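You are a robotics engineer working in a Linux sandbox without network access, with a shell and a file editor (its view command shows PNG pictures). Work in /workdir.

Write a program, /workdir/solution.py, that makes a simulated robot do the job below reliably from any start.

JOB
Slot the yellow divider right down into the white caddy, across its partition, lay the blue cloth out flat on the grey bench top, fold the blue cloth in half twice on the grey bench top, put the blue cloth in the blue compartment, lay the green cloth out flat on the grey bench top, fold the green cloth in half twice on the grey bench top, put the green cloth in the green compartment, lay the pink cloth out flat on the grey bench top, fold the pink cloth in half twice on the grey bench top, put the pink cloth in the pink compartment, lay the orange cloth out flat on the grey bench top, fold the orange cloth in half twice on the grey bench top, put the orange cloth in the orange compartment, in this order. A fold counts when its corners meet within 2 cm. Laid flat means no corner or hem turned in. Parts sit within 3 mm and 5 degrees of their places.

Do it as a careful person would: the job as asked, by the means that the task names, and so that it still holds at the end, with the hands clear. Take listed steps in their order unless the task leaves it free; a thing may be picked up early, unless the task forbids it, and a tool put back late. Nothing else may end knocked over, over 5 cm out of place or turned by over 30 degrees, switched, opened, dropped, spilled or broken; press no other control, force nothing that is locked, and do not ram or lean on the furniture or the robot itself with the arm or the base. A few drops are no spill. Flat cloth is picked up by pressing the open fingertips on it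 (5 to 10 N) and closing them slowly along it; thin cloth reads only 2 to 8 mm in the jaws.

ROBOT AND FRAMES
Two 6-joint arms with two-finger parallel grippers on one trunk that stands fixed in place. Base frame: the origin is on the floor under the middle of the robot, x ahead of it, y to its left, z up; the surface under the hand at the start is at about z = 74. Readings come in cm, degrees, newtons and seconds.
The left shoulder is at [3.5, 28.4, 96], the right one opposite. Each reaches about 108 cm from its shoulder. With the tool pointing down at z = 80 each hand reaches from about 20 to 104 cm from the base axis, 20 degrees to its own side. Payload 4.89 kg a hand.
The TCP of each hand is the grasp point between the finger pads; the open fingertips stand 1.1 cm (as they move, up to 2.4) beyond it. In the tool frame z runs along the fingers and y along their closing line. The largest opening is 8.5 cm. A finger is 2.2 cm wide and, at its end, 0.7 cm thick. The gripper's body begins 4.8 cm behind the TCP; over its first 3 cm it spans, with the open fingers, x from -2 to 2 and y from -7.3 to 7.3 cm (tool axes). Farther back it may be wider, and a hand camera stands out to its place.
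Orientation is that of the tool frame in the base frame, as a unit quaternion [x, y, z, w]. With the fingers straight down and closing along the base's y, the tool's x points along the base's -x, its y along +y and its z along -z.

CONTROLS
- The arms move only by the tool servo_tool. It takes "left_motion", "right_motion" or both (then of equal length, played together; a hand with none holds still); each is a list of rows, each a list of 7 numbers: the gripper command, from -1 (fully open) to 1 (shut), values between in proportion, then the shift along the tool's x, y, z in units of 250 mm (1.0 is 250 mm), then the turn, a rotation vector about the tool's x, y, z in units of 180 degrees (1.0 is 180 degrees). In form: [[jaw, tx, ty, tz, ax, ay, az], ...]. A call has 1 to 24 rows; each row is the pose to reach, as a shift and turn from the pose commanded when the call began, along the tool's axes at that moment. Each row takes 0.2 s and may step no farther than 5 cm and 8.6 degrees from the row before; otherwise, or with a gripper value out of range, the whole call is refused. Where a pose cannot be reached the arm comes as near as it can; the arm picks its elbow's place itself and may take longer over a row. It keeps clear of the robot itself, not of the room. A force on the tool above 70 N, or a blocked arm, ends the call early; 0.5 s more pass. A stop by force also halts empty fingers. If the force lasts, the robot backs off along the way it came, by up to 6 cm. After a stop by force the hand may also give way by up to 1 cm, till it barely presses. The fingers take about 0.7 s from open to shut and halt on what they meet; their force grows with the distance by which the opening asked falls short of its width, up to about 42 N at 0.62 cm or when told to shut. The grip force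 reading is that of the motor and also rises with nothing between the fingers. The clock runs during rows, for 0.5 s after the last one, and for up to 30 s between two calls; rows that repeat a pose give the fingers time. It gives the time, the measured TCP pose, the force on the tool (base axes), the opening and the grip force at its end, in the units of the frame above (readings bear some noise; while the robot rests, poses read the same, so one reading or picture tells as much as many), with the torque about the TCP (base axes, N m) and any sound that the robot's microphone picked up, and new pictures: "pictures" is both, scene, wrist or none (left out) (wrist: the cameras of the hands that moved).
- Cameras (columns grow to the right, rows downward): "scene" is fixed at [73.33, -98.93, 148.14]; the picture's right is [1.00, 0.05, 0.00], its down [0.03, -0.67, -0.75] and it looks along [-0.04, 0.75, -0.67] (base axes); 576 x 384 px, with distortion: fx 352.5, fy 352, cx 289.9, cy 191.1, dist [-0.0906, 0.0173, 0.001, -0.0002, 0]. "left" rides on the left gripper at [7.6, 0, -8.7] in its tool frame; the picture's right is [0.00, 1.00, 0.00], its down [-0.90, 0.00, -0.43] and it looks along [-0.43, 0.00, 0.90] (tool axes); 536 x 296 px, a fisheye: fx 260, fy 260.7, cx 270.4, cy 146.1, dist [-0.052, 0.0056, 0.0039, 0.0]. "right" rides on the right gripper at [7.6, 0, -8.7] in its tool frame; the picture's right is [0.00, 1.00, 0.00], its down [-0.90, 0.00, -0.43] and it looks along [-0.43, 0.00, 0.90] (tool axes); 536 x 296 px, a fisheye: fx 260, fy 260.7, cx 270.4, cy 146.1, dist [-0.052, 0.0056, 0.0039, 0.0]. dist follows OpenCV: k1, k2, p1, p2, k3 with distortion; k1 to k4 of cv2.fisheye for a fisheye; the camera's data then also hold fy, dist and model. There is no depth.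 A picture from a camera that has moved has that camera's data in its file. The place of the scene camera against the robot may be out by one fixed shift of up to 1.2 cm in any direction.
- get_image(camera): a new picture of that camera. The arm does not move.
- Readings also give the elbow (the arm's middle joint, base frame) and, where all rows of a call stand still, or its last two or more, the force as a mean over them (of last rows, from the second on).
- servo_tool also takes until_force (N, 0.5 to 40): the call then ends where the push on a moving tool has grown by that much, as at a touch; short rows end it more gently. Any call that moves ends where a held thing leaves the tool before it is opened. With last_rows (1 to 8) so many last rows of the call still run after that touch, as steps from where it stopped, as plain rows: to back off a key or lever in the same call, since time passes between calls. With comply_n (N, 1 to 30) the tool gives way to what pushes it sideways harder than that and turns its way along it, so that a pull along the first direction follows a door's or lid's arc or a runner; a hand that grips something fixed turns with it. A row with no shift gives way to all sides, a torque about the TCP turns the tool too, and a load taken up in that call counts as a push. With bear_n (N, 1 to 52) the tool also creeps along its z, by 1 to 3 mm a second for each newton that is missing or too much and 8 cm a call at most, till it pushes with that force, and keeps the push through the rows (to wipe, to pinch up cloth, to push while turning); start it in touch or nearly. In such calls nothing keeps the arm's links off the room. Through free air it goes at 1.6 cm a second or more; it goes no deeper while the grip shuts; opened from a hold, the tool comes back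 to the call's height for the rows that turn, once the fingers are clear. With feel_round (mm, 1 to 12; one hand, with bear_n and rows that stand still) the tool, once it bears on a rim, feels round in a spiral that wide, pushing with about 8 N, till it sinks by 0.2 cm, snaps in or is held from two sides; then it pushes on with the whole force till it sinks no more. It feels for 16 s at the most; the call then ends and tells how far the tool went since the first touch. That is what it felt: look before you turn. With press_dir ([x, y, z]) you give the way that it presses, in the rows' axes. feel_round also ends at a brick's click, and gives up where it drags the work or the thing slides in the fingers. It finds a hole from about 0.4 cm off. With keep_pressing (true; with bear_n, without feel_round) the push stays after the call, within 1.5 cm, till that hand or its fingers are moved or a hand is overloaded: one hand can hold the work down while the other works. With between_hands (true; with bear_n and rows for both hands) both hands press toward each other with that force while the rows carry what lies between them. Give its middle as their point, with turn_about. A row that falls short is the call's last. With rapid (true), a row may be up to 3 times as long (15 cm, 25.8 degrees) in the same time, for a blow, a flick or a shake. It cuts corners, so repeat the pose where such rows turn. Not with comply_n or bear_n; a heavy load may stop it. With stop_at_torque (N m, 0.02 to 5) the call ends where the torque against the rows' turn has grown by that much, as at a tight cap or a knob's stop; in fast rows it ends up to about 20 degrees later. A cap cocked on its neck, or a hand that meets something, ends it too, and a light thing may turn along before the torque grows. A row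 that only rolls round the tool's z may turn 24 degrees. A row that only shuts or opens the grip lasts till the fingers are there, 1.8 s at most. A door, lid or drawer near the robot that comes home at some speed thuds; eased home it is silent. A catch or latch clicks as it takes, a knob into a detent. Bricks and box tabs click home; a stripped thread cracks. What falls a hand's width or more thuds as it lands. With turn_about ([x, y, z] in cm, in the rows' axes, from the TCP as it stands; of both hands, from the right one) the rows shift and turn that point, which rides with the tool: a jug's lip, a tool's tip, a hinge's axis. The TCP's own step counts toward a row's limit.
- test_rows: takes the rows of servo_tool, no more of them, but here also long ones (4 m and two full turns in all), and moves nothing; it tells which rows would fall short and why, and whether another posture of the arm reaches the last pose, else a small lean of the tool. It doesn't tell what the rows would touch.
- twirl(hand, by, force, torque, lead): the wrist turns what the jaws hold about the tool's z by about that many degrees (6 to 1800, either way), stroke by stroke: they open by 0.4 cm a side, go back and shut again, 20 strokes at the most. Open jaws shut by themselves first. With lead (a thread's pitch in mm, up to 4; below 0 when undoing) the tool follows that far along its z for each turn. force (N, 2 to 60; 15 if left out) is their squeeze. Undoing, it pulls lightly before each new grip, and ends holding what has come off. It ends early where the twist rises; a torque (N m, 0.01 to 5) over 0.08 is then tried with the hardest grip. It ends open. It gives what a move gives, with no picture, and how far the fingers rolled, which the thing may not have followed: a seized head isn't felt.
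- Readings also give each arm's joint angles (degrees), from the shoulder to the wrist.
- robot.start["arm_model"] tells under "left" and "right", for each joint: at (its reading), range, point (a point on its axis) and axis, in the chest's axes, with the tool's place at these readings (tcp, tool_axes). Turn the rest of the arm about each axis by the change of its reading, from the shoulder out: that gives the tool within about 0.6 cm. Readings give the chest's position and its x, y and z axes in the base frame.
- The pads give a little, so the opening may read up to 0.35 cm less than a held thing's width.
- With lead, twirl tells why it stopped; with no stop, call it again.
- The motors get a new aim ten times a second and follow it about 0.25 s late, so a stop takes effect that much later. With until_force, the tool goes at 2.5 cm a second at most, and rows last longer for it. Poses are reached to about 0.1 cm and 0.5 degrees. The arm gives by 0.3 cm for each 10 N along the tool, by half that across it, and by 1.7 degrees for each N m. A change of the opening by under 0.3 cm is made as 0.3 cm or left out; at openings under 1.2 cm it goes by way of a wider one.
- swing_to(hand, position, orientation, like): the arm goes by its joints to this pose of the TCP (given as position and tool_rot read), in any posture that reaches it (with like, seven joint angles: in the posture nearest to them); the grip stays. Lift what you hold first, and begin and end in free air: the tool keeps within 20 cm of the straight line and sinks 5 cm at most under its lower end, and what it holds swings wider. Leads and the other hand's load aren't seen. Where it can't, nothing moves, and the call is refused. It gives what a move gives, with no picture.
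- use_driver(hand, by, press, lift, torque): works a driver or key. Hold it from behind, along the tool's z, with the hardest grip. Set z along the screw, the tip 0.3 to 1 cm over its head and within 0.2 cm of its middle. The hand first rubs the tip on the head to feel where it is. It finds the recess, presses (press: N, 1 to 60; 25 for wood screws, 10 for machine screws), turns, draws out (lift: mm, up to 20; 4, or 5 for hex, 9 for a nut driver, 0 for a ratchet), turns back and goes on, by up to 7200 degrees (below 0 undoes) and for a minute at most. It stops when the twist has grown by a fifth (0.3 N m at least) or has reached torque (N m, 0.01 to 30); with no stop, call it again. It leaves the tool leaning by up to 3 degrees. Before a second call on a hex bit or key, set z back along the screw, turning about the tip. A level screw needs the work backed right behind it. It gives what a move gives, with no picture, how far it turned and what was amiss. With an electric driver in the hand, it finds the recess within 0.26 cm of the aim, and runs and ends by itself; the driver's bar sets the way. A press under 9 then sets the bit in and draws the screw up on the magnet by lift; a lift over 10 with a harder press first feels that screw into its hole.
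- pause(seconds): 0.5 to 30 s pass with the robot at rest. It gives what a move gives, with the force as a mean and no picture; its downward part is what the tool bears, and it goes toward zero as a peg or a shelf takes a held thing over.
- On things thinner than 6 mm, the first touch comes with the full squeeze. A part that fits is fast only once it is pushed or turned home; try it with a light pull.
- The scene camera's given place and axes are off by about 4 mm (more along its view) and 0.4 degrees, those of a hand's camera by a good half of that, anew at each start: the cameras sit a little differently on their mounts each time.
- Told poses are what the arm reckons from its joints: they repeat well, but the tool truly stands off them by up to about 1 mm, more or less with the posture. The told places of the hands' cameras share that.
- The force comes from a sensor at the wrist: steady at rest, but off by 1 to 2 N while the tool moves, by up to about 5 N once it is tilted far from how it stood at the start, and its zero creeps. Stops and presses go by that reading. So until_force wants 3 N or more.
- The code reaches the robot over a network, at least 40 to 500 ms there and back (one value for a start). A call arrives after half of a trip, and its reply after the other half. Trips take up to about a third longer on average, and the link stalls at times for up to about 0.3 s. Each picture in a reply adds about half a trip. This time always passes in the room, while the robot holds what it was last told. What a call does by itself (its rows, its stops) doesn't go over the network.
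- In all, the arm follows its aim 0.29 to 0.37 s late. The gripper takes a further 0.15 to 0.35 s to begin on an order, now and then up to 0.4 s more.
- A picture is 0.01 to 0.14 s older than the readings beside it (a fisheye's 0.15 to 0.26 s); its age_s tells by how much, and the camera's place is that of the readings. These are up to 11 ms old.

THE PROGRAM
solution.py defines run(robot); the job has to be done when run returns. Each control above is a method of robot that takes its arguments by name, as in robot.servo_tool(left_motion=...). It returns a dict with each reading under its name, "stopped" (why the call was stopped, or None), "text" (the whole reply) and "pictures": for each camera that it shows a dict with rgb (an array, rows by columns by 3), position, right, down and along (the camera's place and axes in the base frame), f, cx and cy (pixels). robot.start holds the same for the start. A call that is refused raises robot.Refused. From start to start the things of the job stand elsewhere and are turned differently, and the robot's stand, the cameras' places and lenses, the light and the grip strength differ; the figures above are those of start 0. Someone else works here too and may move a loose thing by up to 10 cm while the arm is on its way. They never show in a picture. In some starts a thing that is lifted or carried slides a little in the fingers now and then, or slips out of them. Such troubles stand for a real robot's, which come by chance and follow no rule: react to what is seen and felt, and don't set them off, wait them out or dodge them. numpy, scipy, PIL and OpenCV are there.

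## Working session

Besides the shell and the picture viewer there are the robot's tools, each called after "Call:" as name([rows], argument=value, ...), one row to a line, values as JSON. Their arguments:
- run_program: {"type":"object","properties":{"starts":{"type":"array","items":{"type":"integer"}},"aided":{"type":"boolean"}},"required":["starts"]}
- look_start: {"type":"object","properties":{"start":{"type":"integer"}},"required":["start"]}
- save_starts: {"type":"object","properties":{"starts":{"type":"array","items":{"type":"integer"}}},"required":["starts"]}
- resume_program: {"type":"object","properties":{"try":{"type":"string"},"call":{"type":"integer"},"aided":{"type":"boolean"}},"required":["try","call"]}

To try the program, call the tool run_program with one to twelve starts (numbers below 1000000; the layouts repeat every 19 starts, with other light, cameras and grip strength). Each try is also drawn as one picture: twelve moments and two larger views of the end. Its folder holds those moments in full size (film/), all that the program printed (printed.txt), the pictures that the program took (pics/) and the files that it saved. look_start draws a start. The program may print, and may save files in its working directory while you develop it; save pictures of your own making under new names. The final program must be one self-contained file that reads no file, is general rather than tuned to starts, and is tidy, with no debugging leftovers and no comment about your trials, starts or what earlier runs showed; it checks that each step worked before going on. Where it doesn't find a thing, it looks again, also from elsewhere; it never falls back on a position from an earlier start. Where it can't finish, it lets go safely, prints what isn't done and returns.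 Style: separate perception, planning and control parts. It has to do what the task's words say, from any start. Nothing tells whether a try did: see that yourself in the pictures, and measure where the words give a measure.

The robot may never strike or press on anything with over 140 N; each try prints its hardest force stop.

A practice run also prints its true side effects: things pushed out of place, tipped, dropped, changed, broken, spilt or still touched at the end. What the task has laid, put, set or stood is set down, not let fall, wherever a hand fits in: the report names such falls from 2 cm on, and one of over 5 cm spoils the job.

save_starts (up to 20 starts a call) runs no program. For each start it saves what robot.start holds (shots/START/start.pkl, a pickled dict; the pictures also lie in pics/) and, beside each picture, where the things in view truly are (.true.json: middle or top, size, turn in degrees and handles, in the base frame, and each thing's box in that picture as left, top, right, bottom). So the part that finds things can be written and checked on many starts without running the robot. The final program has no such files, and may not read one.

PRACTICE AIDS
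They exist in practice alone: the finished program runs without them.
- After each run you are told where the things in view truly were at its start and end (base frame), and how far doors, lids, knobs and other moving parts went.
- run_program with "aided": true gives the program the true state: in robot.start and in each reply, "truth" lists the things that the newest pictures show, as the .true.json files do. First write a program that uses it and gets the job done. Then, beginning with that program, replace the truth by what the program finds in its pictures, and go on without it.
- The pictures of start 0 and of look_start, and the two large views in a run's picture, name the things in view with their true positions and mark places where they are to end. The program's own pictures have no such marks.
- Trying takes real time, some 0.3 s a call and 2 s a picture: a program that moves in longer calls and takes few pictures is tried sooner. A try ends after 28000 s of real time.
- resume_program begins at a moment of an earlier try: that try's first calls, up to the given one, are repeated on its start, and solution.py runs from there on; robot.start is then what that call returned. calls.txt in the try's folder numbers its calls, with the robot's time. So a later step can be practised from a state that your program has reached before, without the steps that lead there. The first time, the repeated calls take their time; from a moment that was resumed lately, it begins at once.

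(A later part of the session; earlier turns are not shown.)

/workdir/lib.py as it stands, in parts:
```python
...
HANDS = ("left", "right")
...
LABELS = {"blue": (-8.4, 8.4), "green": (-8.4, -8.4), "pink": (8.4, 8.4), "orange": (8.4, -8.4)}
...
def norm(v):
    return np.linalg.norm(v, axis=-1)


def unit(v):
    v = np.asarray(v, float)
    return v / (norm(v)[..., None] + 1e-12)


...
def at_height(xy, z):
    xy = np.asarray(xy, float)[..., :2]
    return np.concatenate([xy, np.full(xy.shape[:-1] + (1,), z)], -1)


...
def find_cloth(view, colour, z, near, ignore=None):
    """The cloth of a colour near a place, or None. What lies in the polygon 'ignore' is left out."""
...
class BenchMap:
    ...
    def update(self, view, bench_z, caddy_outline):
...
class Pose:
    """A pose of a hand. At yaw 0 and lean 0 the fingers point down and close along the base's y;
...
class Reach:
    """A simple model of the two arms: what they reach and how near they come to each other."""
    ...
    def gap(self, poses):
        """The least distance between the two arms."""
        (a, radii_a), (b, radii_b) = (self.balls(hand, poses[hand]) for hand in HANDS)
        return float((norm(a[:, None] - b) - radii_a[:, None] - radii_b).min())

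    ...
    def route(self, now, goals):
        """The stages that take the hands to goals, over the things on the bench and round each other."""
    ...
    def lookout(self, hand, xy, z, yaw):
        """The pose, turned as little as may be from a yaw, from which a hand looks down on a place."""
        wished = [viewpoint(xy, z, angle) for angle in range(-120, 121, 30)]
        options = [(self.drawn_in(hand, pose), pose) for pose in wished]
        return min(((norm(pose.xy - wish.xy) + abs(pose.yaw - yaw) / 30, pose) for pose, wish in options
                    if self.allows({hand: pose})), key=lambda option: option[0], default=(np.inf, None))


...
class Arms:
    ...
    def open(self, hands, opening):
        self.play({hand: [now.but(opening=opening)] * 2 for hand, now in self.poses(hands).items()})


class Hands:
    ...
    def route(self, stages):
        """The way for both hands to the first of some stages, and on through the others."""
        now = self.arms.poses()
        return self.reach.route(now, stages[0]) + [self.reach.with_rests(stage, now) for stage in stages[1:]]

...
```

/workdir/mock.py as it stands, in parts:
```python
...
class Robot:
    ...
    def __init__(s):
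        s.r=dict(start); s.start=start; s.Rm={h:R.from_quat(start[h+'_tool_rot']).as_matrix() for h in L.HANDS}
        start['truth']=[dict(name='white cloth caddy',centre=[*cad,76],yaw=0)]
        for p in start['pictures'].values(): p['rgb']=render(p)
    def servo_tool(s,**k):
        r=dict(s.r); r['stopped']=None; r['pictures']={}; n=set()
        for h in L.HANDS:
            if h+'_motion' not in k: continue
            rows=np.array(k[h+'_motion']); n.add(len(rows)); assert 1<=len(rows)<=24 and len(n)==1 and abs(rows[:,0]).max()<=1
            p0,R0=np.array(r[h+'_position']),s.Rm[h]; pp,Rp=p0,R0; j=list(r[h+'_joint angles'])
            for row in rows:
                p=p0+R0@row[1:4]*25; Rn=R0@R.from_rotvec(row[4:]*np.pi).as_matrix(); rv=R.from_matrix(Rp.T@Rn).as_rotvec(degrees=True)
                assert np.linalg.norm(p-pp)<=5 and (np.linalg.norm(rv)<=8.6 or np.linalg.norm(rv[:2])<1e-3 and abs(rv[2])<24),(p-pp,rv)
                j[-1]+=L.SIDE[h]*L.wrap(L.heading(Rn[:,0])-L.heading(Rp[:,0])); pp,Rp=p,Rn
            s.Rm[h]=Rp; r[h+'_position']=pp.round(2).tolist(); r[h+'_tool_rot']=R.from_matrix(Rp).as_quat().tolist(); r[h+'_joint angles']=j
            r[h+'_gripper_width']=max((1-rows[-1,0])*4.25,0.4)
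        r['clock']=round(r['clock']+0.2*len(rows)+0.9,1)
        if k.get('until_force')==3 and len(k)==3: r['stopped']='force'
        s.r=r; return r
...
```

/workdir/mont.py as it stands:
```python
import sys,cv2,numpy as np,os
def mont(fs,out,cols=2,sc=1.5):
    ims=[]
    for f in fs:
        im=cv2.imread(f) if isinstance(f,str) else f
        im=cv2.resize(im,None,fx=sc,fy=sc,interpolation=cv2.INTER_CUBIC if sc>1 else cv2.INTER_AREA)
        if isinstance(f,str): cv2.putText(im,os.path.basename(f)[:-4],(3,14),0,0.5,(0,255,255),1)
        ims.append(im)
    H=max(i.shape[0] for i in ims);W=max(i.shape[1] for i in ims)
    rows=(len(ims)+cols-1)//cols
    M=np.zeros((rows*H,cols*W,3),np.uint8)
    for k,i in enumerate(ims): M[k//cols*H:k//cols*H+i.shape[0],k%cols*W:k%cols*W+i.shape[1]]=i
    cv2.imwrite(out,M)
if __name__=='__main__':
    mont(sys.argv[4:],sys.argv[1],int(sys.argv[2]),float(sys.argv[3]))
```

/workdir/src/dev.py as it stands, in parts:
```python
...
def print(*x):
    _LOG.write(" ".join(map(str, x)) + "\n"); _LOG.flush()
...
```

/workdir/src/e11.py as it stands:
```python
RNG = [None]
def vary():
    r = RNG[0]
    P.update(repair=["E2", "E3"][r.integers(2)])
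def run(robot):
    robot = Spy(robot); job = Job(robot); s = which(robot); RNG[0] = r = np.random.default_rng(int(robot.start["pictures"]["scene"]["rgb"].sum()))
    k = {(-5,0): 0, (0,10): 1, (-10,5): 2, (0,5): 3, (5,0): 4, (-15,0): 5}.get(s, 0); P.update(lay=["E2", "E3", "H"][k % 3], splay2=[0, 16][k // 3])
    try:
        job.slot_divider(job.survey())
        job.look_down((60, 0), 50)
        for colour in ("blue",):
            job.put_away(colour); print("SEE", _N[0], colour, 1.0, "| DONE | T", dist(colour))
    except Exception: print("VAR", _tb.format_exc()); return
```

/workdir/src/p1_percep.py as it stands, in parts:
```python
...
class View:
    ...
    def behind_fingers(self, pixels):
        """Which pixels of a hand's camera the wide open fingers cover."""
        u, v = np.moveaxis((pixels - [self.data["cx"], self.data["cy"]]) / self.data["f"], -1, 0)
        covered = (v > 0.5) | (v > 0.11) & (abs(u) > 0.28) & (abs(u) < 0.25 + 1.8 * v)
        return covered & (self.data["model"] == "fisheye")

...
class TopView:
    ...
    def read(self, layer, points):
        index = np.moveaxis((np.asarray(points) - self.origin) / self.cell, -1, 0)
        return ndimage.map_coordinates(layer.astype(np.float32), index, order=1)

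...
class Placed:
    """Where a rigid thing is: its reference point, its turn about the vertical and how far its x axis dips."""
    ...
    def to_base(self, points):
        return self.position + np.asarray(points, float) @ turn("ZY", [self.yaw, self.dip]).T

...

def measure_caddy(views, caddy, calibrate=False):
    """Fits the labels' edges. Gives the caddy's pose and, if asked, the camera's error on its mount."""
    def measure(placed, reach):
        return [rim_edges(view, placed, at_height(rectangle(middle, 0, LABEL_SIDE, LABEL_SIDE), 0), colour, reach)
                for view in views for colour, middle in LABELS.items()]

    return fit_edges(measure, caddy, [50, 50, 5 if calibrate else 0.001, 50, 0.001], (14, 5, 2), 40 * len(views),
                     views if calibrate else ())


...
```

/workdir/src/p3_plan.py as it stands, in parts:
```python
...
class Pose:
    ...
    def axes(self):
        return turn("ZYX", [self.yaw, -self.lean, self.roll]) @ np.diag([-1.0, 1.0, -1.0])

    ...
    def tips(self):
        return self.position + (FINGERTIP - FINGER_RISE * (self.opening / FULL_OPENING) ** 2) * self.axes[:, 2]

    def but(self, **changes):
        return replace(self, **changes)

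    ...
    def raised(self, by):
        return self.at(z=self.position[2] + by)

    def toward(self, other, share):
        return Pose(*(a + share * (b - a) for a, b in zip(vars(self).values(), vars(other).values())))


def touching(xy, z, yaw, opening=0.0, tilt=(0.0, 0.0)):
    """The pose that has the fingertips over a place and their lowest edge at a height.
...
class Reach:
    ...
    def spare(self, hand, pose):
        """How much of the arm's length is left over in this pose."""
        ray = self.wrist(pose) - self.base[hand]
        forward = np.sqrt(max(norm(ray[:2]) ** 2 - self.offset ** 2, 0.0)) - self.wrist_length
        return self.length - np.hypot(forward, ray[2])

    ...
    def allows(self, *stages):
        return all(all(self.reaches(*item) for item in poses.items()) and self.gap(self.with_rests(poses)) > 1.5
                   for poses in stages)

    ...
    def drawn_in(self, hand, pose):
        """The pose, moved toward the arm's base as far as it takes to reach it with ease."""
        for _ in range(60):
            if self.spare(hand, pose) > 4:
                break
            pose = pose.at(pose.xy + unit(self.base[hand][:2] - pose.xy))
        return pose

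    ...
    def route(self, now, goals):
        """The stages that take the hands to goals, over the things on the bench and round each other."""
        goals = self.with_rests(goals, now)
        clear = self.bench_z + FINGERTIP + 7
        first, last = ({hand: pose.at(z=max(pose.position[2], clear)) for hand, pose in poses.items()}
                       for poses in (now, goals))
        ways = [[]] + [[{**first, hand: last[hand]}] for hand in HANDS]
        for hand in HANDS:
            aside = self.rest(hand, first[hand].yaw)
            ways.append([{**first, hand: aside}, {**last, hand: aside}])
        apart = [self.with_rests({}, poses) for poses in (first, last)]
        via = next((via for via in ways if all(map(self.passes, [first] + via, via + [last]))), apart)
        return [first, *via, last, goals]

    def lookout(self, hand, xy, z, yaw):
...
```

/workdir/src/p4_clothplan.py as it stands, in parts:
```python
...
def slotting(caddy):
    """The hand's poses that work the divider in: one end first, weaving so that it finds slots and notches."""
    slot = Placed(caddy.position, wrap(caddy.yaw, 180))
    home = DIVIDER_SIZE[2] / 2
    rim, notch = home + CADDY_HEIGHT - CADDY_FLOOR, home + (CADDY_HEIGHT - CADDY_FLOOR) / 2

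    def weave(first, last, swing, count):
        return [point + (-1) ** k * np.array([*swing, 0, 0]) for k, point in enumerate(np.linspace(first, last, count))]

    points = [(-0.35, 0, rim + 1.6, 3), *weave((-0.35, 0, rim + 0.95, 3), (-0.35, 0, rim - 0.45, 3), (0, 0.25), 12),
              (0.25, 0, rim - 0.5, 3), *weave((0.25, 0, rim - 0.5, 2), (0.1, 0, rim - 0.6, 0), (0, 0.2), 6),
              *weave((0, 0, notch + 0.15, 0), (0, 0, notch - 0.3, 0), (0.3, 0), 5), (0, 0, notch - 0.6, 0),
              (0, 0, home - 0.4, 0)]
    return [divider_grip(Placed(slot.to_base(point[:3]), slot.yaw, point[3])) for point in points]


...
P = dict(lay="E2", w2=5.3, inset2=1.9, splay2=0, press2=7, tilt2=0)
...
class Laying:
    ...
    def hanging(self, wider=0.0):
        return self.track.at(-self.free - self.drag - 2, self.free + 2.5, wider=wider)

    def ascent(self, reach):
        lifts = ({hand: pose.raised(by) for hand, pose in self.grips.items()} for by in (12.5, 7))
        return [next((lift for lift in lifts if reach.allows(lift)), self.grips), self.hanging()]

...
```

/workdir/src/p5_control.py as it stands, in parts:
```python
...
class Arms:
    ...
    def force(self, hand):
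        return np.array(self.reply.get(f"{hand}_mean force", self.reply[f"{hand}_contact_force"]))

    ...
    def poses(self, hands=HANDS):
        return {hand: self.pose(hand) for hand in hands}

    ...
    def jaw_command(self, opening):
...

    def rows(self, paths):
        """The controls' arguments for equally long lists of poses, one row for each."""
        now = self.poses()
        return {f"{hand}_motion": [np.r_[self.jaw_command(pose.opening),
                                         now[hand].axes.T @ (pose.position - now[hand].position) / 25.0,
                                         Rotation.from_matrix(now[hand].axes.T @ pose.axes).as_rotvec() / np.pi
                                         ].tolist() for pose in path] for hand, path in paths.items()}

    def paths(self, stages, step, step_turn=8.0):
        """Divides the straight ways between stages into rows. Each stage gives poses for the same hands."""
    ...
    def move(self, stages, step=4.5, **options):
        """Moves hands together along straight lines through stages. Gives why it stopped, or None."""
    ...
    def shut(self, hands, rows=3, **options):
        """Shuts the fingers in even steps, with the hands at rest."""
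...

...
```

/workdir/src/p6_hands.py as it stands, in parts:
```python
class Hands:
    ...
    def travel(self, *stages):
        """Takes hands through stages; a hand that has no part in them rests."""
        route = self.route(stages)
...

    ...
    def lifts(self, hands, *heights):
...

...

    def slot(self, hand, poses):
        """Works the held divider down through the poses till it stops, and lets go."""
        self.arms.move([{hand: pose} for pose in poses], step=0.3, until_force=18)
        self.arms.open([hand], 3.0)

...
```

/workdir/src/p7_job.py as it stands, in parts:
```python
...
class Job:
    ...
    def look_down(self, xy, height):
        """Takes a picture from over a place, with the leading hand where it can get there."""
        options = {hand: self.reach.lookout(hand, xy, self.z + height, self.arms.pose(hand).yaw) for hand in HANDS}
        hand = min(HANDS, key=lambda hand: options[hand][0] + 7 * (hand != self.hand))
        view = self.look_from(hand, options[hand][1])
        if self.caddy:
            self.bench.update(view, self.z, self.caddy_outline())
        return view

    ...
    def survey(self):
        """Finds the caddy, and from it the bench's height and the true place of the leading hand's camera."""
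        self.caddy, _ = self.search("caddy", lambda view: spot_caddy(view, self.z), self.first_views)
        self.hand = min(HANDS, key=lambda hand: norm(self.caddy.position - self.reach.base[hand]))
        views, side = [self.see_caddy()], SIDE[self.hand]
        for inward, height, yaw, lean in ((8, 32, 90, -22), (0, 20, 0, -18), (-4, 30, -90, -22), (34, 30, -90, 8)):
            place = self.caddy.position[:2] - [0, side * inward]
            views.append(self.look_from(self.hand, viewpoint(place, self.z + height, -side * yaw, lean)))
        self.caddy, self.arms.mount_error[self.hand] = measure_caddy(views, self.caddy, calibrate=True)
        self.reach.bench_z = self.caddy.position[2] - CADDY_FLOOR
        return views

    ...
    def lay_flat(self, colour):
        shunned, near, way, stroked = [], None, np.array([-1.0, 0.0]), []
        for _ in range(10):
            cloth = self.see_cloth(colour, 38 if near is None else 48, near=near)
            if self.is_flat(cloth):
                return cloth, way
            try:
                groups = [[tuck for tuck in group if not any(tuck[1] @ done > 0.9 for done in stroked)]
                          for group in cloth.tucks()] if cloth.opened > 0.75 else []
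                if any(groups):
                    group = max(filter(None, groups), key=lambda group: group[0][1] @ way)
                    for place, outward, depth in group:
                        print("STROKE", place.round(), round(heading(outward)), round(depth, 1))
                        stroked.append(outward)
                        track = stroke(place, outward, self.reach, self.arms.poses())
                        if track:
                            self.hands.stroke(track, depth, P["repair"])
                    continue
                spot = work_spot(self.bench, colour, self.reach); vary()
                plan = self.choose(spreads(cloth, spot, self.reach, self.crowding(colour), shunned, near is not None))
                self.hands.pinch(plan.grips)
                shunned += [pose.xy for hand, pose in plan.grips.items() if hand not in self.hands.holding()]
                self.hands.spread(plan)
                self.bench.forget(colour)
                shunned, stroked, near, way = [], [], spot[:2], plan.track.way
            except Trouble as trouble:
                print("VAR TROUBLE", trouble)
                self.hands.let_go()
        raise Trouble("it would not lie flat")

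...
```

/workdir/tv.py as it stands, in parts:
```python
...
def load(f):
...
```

```bash
cd /workdir && python3 - <<'EOF'
from tv import *
reach=Reach(pickle.load(open('shots/8/start.pkl','rb')))
x=load('runs/013_start103/v0064.pkl'); c=find_cloth(x['view'],'blue',74.15,x['view'].position,None); print(c.middle,c.whole)
cost,p=reach.lookout('right',c.middle,117,120); print(cost,p)
now={'left':Pose(np.array([45.91,49.95,103.93]),-90),'right':Pose(np.array([50.24,24.6,101.59]),120,-14)}
for st in reach.route(now,{'right':p}): print({h:(q.position.round(1),round(q.yaw)) for h,q in st.items()},reach.gap(st))
EOF
python3 mont.py v/a.png 2 1.3 $(ls runs/013_start103/film/*.png | tail -1) $(ls runs/013_start103/pics/*.png | tail -1)
```

```text
[56.60534296 23.89156644] False
6.0 Pose(position=array([ 59.24010647,  19.32802216, 106.71982077]), yaw=-60, lean=-14.0, opening=8.5, roll=0.0)
{'left': (array([ 45.9,  50. , 103.9]), -90), 'right': (array([ 50.2,  24.6, 101.6]), 120)} 8.464755579888738
{'left': (array([ 46.,  50., 104.]), -90), 'right': (array([ 59.2,  19.3, 106.7]), -60)} 20.192441196030074
{'left': (array([ 46.,  50., 104.]), -90), 'right': (array([ 59.2,  19.3, 106.7]), -60)} 20.192441196030074
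```

View /workdir/v/a.png

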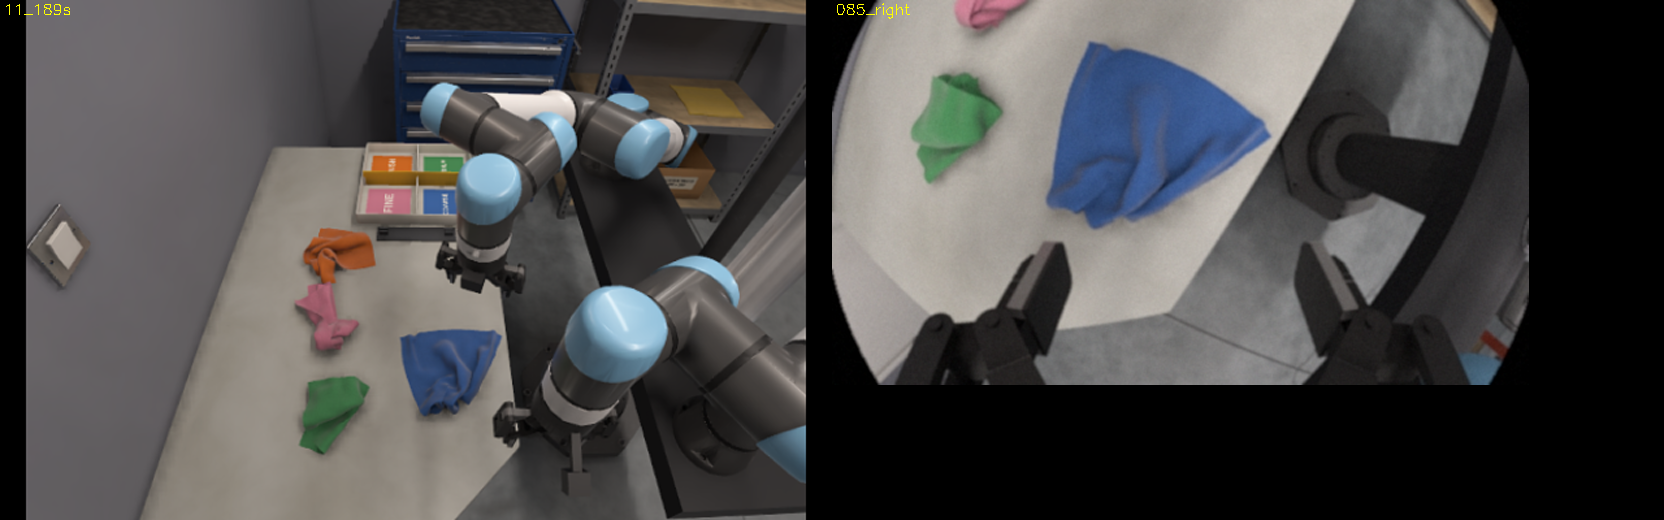

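```bash
cd /workdir && python3 - <<'EOF'
def sub(f,*pairs):
    s=open(f).read()
    for a,b in pairs:
        assert a in s,(f,a); s=s.replace(a,b)
    open(f,'w').write(s)
open('ed.py','w').write('''def sub(f,*pairs):
    s=open(f).read()
    for a,b in pairs:
        assert a in s,(f,a); s=s.replace(a,b)
    open(f,'w').write(s)
def between(f,a,b,new):
    s=open(f).read(); i=s.index(a); j=s.index(b,i) if b else len(s); open(f,'w').write(s[:i]+new+s[j:])
''')
sub('src/p4_clothplan.py',
 ("{hand: pose.raised(by) for hand, pose in self.grips.items()} for by in (12.5, 7))\n        return [next((lift for lift in lifts if reach.allows(lift)), self.grips), self.hanging()]",
  "{hand: pose.raised(by).but(opening=0.0) for hand, pose in self.grips.items()} for by in (12.5, 6))\n        return [high if reach.allows(high) else low, self.hanging()]"),
 ("        lifts = ({hand","        high, low = ({hand"),
 ("""    points = [(-0.35, 0, rim + 1.6, 3), *weave((-0.35, 0, rim + 0.95, 3), (-0.35, 0, rim - 0.45, 3), (0, 0.25), 12),
              (0.25, 0, rim - 0.5, 3), *weave((0.25, 0, rim - 0.5, 2), (0.1, 0, rim - 0.6, 0), (0, 0.2), 6),
""","""    points = [(-0.3, 0, rim + 1.6, 3), *weave((-0.3, 0, rim + 0.9, 3), (-0.3, 0, rim + 0.3, 3), (0, 0.25), 6),
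              *weave((-0.15, 0, rim + 0.15, 3), (0.6, 0, rim - 0.4, 3), (0, 0.25), 8),
              *weave((0.6, 0, rim - 0.4, 2), (0.6, 0, rim - 0.6, 0), (0, 0.2), 6),
"""))
sub('src/p1_percep.py',("(v > 0.11)","(v > 0.13)"),
 ("def measure_caddy(views, caddy, calibrate=False):","def measure_caddy(views, caddy, calibrate=False, height_leeway=0.001):"),
 ("5 if calibrate else 0.001","height_leeway"))
sub('src/p3_plan.py',("""        return [first, *via, last, goals]
""","""        stages = [first]
        for stage in (*via, last):
            midway = {hand: stages[-1][hand].toward(stage[hand], 0.5) for hand in HANDS}
            if min(self.spare(*item) for item in midway.items()) < 2.5:
                stages.append({hand: self.drawn_in(hand, pose) for hand, pose in midway.items()})
            stages.append(stage)
        return stages + [goals]
"""))
sub('src/p5_control.py',('''        now = self.poses()
        return {f"{hand}_motion": [np.r_[self.jaw_command(pose.opening),
                                         now[hand].axes.T @ (pose.position - now[hand].position) / 25.0,
                                         Rotation.from_matrix(now[hand].axes.T @ pose.axes).as_rotvec() / np.pi
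                                         ].tolist() for pose in path] for hand, path in paths.items()}
''','''        motions = {}
        for hand, now in self.poses(paths).items():
            rows, turned = motions.setdefault(f"{hand}_motion", []), np.zeros(3)
            for pose in paths[hand]:
                short = Rotation.from_matrix(now.axes.T @ pose.axes).as_rotvec() / np.pi
                long = short - 2 * unit(short)
                turned = short if norm(short - turned) <= norm(long - turned) else long
                shift = now.axes.T @ (pose.position - now.position) / 25.0
                rows.append(np.r_[self.jaw_command(pose.opening), shift, turned].tolist())
        return motions
'''))
sub('src/p6_hands.py',('''    def slot(self''','''    def feel(self, hand, point, yaw, press=4):
        """Presses the shut fingertips on a surface at about a point. Gives the surface's height."""
        pose = touching(point, point[2], yaw)
        self.travel({hand: pose.raised(1.2)})
        self.arms.move([{hand: pose.raised(-1.0)}], step=0.2, until_force=press)
        self.arms.move(self.lifts([hand], 0, 0, 0), bear_n=press)
        return self.arms.pose(hand).tips[2]

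    def slot(self'''))
sub('src/p7_job.py',("7 * (hand != self.hand)","5 * (hand != self.hand)"),
('''        self.caddy, self.arms.mount_error[self.hand] = measure_caddy(views, self.caddy, calibrate=True)
''','''        caddy, _ = measure_caddy(views, self.caddy, calibrate=True, height_leeway=5)
        floor = self.hands.feel(self.hand, caddy.to_base([*LABELS["blue"], 0]), 0.0)
        print("VAR FLOOR", caddy.position[2], floor, self.arms.force(self.hand))
        caddy = Placed(at_height(caddy.position, floor), caddy.yaw)
        self.caddy, self.arms.mount_error[self.hand] = measure_caddy(views, caddy, calibrate=True)
'''),("for _ in range(10):","for _ in range(P['tries']):"))
sub('mock.py',("                j[-1]+=","                assert not(row[0]<1 and s.shut.get(h) and p[2]>83 and 'force' not in str(s.r.get('stopped')) and s.shut[h]=='pinch'),'opened in the air'\n                s.shut[h]=row[0]==1 and ('pinch' if 'bear_n' in k and rows[0,0]<1 else s.shut.get(h) or 1)\n                j[-1]+="),("s.r=dict(start);","s.shut={}; s.r=dict(start);"),
 ("        if k.get('until_force')==3","        if k.get('until_force') in (4,8.5): r['right_position'][2]+=1; r['stopped']='force'\n        if k.get('until_force')==3"))
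sub('src/e11.py',('P.update(lay=','P.update(tries=4, lay='),('print("VAR", _tb.format_exc())','print("VAR", _tb.format_exc()[-300:])'))
EOF
./build.sh e11.py; for s in 3 6; do python3 mock.py $s; grep -v '^  #' /tmp/mock/log.txt | cut -c1-200 | sed -n '1,3p;$p'; done
```

```text
clock 175.1
VAR FLOOR 74.46860856752161 74.47 [0. 0. 0.]
VAR DIV [ 49.   -20.99  77.21] 0.01 [ 49.   -42.    74.47] -0.0
VAR DIV 1.0
SEE 77 blue 1.0 | DONE | T ?
clock 167.5
VAR FLOOR 74.46807553422539 74.47 [0. 0. 0.]
VAR DIV [ 63.99 -10.99  77.21] 0.01 [ 64.   -32.    74.47] -0.0
VAR DIV 1.0
SEE 74 blue 1.0 | DONE | T ?
```

```bash
cd /workdir && ls && ls src && wc -l src/*.py
```

```text
__pycache__
build.sh
col.py
ed.py
lib.py
mock.py
mont.py
pics
runs
sheet.py
shots
solution.py
src
start0
t1.py
t2.py
t3.py
t4.py
t5.py
tv.py
v
base0.py
dev.py
dev2.py
e.py
e1.py
e10.py
e11.py
e2.py
e3.py
e4.py
e5.py
e6.py
e7.py
e8.py
e9.py
ex.py
geo.py
p0_head.py
p1_percep.py
p2_cloth.py
p3_plan.py
p4_clothplan.py
p5_control.py
p6_hands.py
p7_job.py
    84 src/base0.py
    35 src/dev.py
    25 src/dev2.py
   119 src/e.py
    20 src/e1.py
    14 src/e10.py
    13 src/e11.py
    30 src/e2.py
    25 src/e3.py
    33 src/e4.py
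    39 src/e5.py
    77 src/e6.py
    27 src/e7.py
    36 src/e8.py
    37 src/e9.py
    82 src/ex.py
    25 src/geo.py
    83 src/p0_head.py
   281 src/p1_percep.py
   174 src/p2_cloth.py
   170 src/p3_plan.py
   258 src/p4_clothplan.py
   124 src/p5_control.py
   117 src/p6_hands.py
   170 src/p7_job.py
  2098 total
```

```bash
cd /workdir && cat src/e11.py && cat src/p7_job.py
```

```text
RNG = [None]
def vary():
    r = RNG[0]
    P.update(repair=["E2", "E3"][r.integers(2)])
def run(robot):
    robot = Spy(robot); job = Job(robot); s = which(robot); RNG[0] = r = np.random.default_rng(int(robot.start["pictures"]["scene"]["rgb"].sum()))
    k = {(-5,0): 0, (0,10): 1, (-10,5): 2, (0,5): 3, (5,0): 4, (-15,0): 5}.get(s, 0); P.update(tries=4, lay=["E2", "E3", "H"][k % 3], splay2=[0, 16][k // 3])
    try:
        job.slot_divider(job.survey())
        job.look_down((60, 0), 50)
        for colour in ("blue",):
            job.put_away(colour); print("SEE", _N[0], colour, 1.0, "| DONE | T", dist(colour))
    except Exception: print("VAR", _tb.format_exc()[-300:]); return
# ======================================================================================
# The job
# ======================================================================================

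class Job:
    def __init__(self, robot):
        self.arms = Arms(robot)
        self.reach = Reach(robot.start)
        self.hands = Hands(self.arms, self.reach)
        self.bench = BenchMap()
        self.first_views = [self.arms.view_of(*item) for item in robot.start["pictures"].items()]
        self.caddy = None
        self.hand = "right"

    @property
    def z(self):
        return self.reach.bench_z

    # ---- looking ----

    def caddy_outline(self):
        return rectangle(self.caddy.position, self.caddy.yaw, CADDY_SIDE + 2, CADDY_SIDE + 2)

    def look_from(self, hand, pose):
        pose = self.reach.drawn_in(hand, pose)
        self.hands.travel({hand: pose}, {hand: pose})
        return self.arms.look(hand)

    def look_down(self, xy, height):
        """Takes a picture from over a place, with the leading hand where it can get there."""
        options = {hand: self.reach.lookout(hand, xy, self.z + height, self.arms.pose(hand).yaw) for hand in HANDS}
        hand = min(HANDS, key=lambda hand: options[hand][0] + 5 * (hand != self.hand))
        view = self.look_from(hand, options[hand][1])
        if self.caddy:
            self.bench.update(view, self.z, self.caddy_outline())
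        return view

    def search(self, name, spot, first_views):
        """Gives what 'spot' finds in the first picture that shows it, looking over the whole bench if need be."""
        further = (self.look_down(xy, 50) for xy in ((60, -40), (75, -15), (45, -15), (45, 25), (75, 25)))
        for view in itertools.chain(first_views, further):
            found = spot(view)
            if found:
                return found, view
        raise Trouble(f"the {name} is nowhere to be seen")

    def see_caddy(self):
        caddy, view = self.search("caddy", lambda view: spot_caddy(view, self.z),
                                  [self.look_down(self.caddy.position[:2], 42)])
        self.caddy, _ = measure_caddy([view], caddy)
        return view

    def survey(self):
        """Finds the caddy, and from it the bench's height and the true place of the leading hand's camera."""
        self.caddy, _ = self.search("caddy", lambda view: spot_caddy(view, self.z), self.first_views)
        self.hand = min(HANDS, key=lambda hand: norm(self.caddy.position - self.reach.base[hand]))
        views, side = [self.see_caddy()], SIDE[self.hand]
        for inward, height, yaw, lean in ((8, 32, 90, -22), (0, 20, 0, -18), (-4, 30, -90, -22), (34, 30, -90, 8)):
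            place = self.caddy.position[:2] - [0, side * inward]
            views.append(self.look_from(self.hand, viewpoint(place, self.z + height, -side * yaw, lean)))
        caddy, _ = measure_caddy(views, self.caddy, calibrate=True, height_leeway=5)
        floor = self.hands.feel(self.hand, caddy.to_base([*LABELS["blue"], 0]), 0.0)
        print("VAR FLOOR", caddy.position[2], floor, self.arms.force(self.hand))
        caddy = Placed(at_height(caddy.position, floor), caddy.yaw)
        self.caddy, self.arms.mount_error[self.hand] = measure_caddy(views, caddy, calibrate=True)
        self.reach.bench_z = self.caddy.position[2] - CADDY_FLOOR
        return views

    def see_cloth(self, colour, height=48, thickness=0.15, near=None):
        """Looks at a cloth, from elsewhere if need be, till its whole outline shows."""
        search = [(55, 0), (75, 25), (75, -25), (50, 35)]
        cloth = None
        for _ in range(7):
            near = self.bench.place_of(colour) if near is None else near
            if near is None and not search:
                break
            near = search.pop(0) if near is None else near
            cloth = find_cloth(self.look_down(near, height), colour, self.z + thickness, near, self.caddy_outline())
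            if cloth and cloth.whole:
                break
            near, height = cloth and cloth.middle, min(height + 5, 55)
        if cloth is None:
            raise Trouble(f"the {colour} cloth is nowhere to be seen")
        return cloth

    # ---- the divider ----

    def slot_divider(self, views):
        hand = self.hand
        divider, _ = self.search("divider", lambda view: spot_divider(view, self.z + 5.8), views)
        divider = measure_divider(views, replace(divider, yaw=wrap(divider.yaw, 180)))
        print("VAR DIV", divider.position, round(divider.yaw, 2), self.caddy.position, round(self.caddy.yaw, 2))
        grip = divider_grip(divider, 3.0)
        view = self.look_from(hand, grip.raised(4))
        print("VAR DIV", view.share_of("yellow", divider.to_base(np.linspace((-8, 0, 2.6), (12, 0, 2.6), 40))))
        self.arms.follow([{hand: grip}], step=0.5, until_force=8)
        self.arms.shut([hand])
        poses = slotting(self.caddy)
        self.arms.follow(self.hands.lifts([hand], 2, 5) + [{hand: poses[0]}] * 2, step=2)
        self.hands.check_hold([hand])
        self.arms.look("scene")
        print("VAR CAD", measure_caddy([self.arms.look(hand)], self.caddy)[0].position); show("yellow divider")
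        self.hands.slot(hand, poses)
        print("VAR SLOT", self.arms.pose(hand).position - poses[-1].position)
        self.see_caddy(); show("yellow divider"); show("white cloth caddy")

    # ---- the cloths ----

    def crowding(self, colour):
        hindrance = self.bench.hindrance(colour)

        def total(polygon):
            points = np.round((polygon - self.bench.xy[0, 0]) / self.bench.CELL).astype(np.int32)[:, ::-1]
            return (cv2.fillPoly(np.zeros_like(hindrance), [points.copy()], 1) * hindrance).sum() * self.bench.CELL ** 2
        return total

    def choose(self, plans):
        """The first of some plans that the arms can carry out."""
        for plan in itertools.islice(plans, 60):
            if self.hands.can_do(plan):
                return plan
        raise Trouble("the arms cannot get at the cloth")

    def is_flat(self, cloth):
        side, dent = cloth.misfit(CLOTH_SIDE, CLOTH_SIDE)
        return side < 1.0 and dent < 0.9

    def lay_flat(self, colour):
        shunned, near, way, stroked = [], None, np.array([-1.0, 0.0]), []
        for _ in range(P['tries']):
            cloth = self.see_cloth(colour, 38 if near is None else 48, near=near)
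            if self.is_flat(cloth):
                return cloth, way
            try:
                groups = [[tuck for tuck in group if not any(tuck[1] @ done > 0.9 for done in stroked)]
                          for group in cloth.tucks()] if cloth.opened > 0.75 else []
                if any(groups):
                    group = max(filter(None, groups), key=lambda group: group[0][1] @ way)
                    for place, outward, depth in group:
                        print("STROKE", place.round(), round(heading(outward)), round(depth, 1))
                        stroked.append(outward)
                        track = stroke(place, outward, self.reach, self.arms.poses())
                        if track:
                            self.hands.stroke(track, depth, P["repair"])
                    continue
                spot = work_spot(self.bench, colour, self.reach); vary()
                plan = self.choose(spreads(cloth, spot, self.reach, self.crowding(colour), shunned, near is not None))
                self.hands.pinch(plan.grips)
                shunned += [pose.xy for hand, pose in plan.grips.items() if hand not in self.hands.holding()]
                self.hands.spread(plan)
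                self.bench.forget(colour)
                shunned, stroked, near, way = [], [], spot[:2], plan.track.way
            except Trouble as trouble:
                print("VAR TROUBLE", trouble)
                self.hands.let_go()
        raise Trouble("it would not lie flat")

    def put_away(self, colour):
        cloth, way = self.lay_flat(colour)
        spot = work_spot(self.bench, colour, self.reach)
        self.hands.fold(self.choose(first_folds(cloth, spot, way)))
        cloth = self.see_cloth(colour, 42, 0.4, spot[:2])
        fold = self.choose(second_folds(cloth, spot))
        self.hands.fold(fold, P["press2"])
        self.see_cloth(colour, 30, 0.7, spot[:2])
        goal = Placed(self.caddy.to_base([*LABELS[colour], 0]), self.caddy.yaw)
        self.hands.stow(*next(item for item in stowings(fold, goal, self.reach) if self.hands.can_do(item[0])))
        self.bench.forget(colour)
        self.look_down(goal.position[:2], 30)
```

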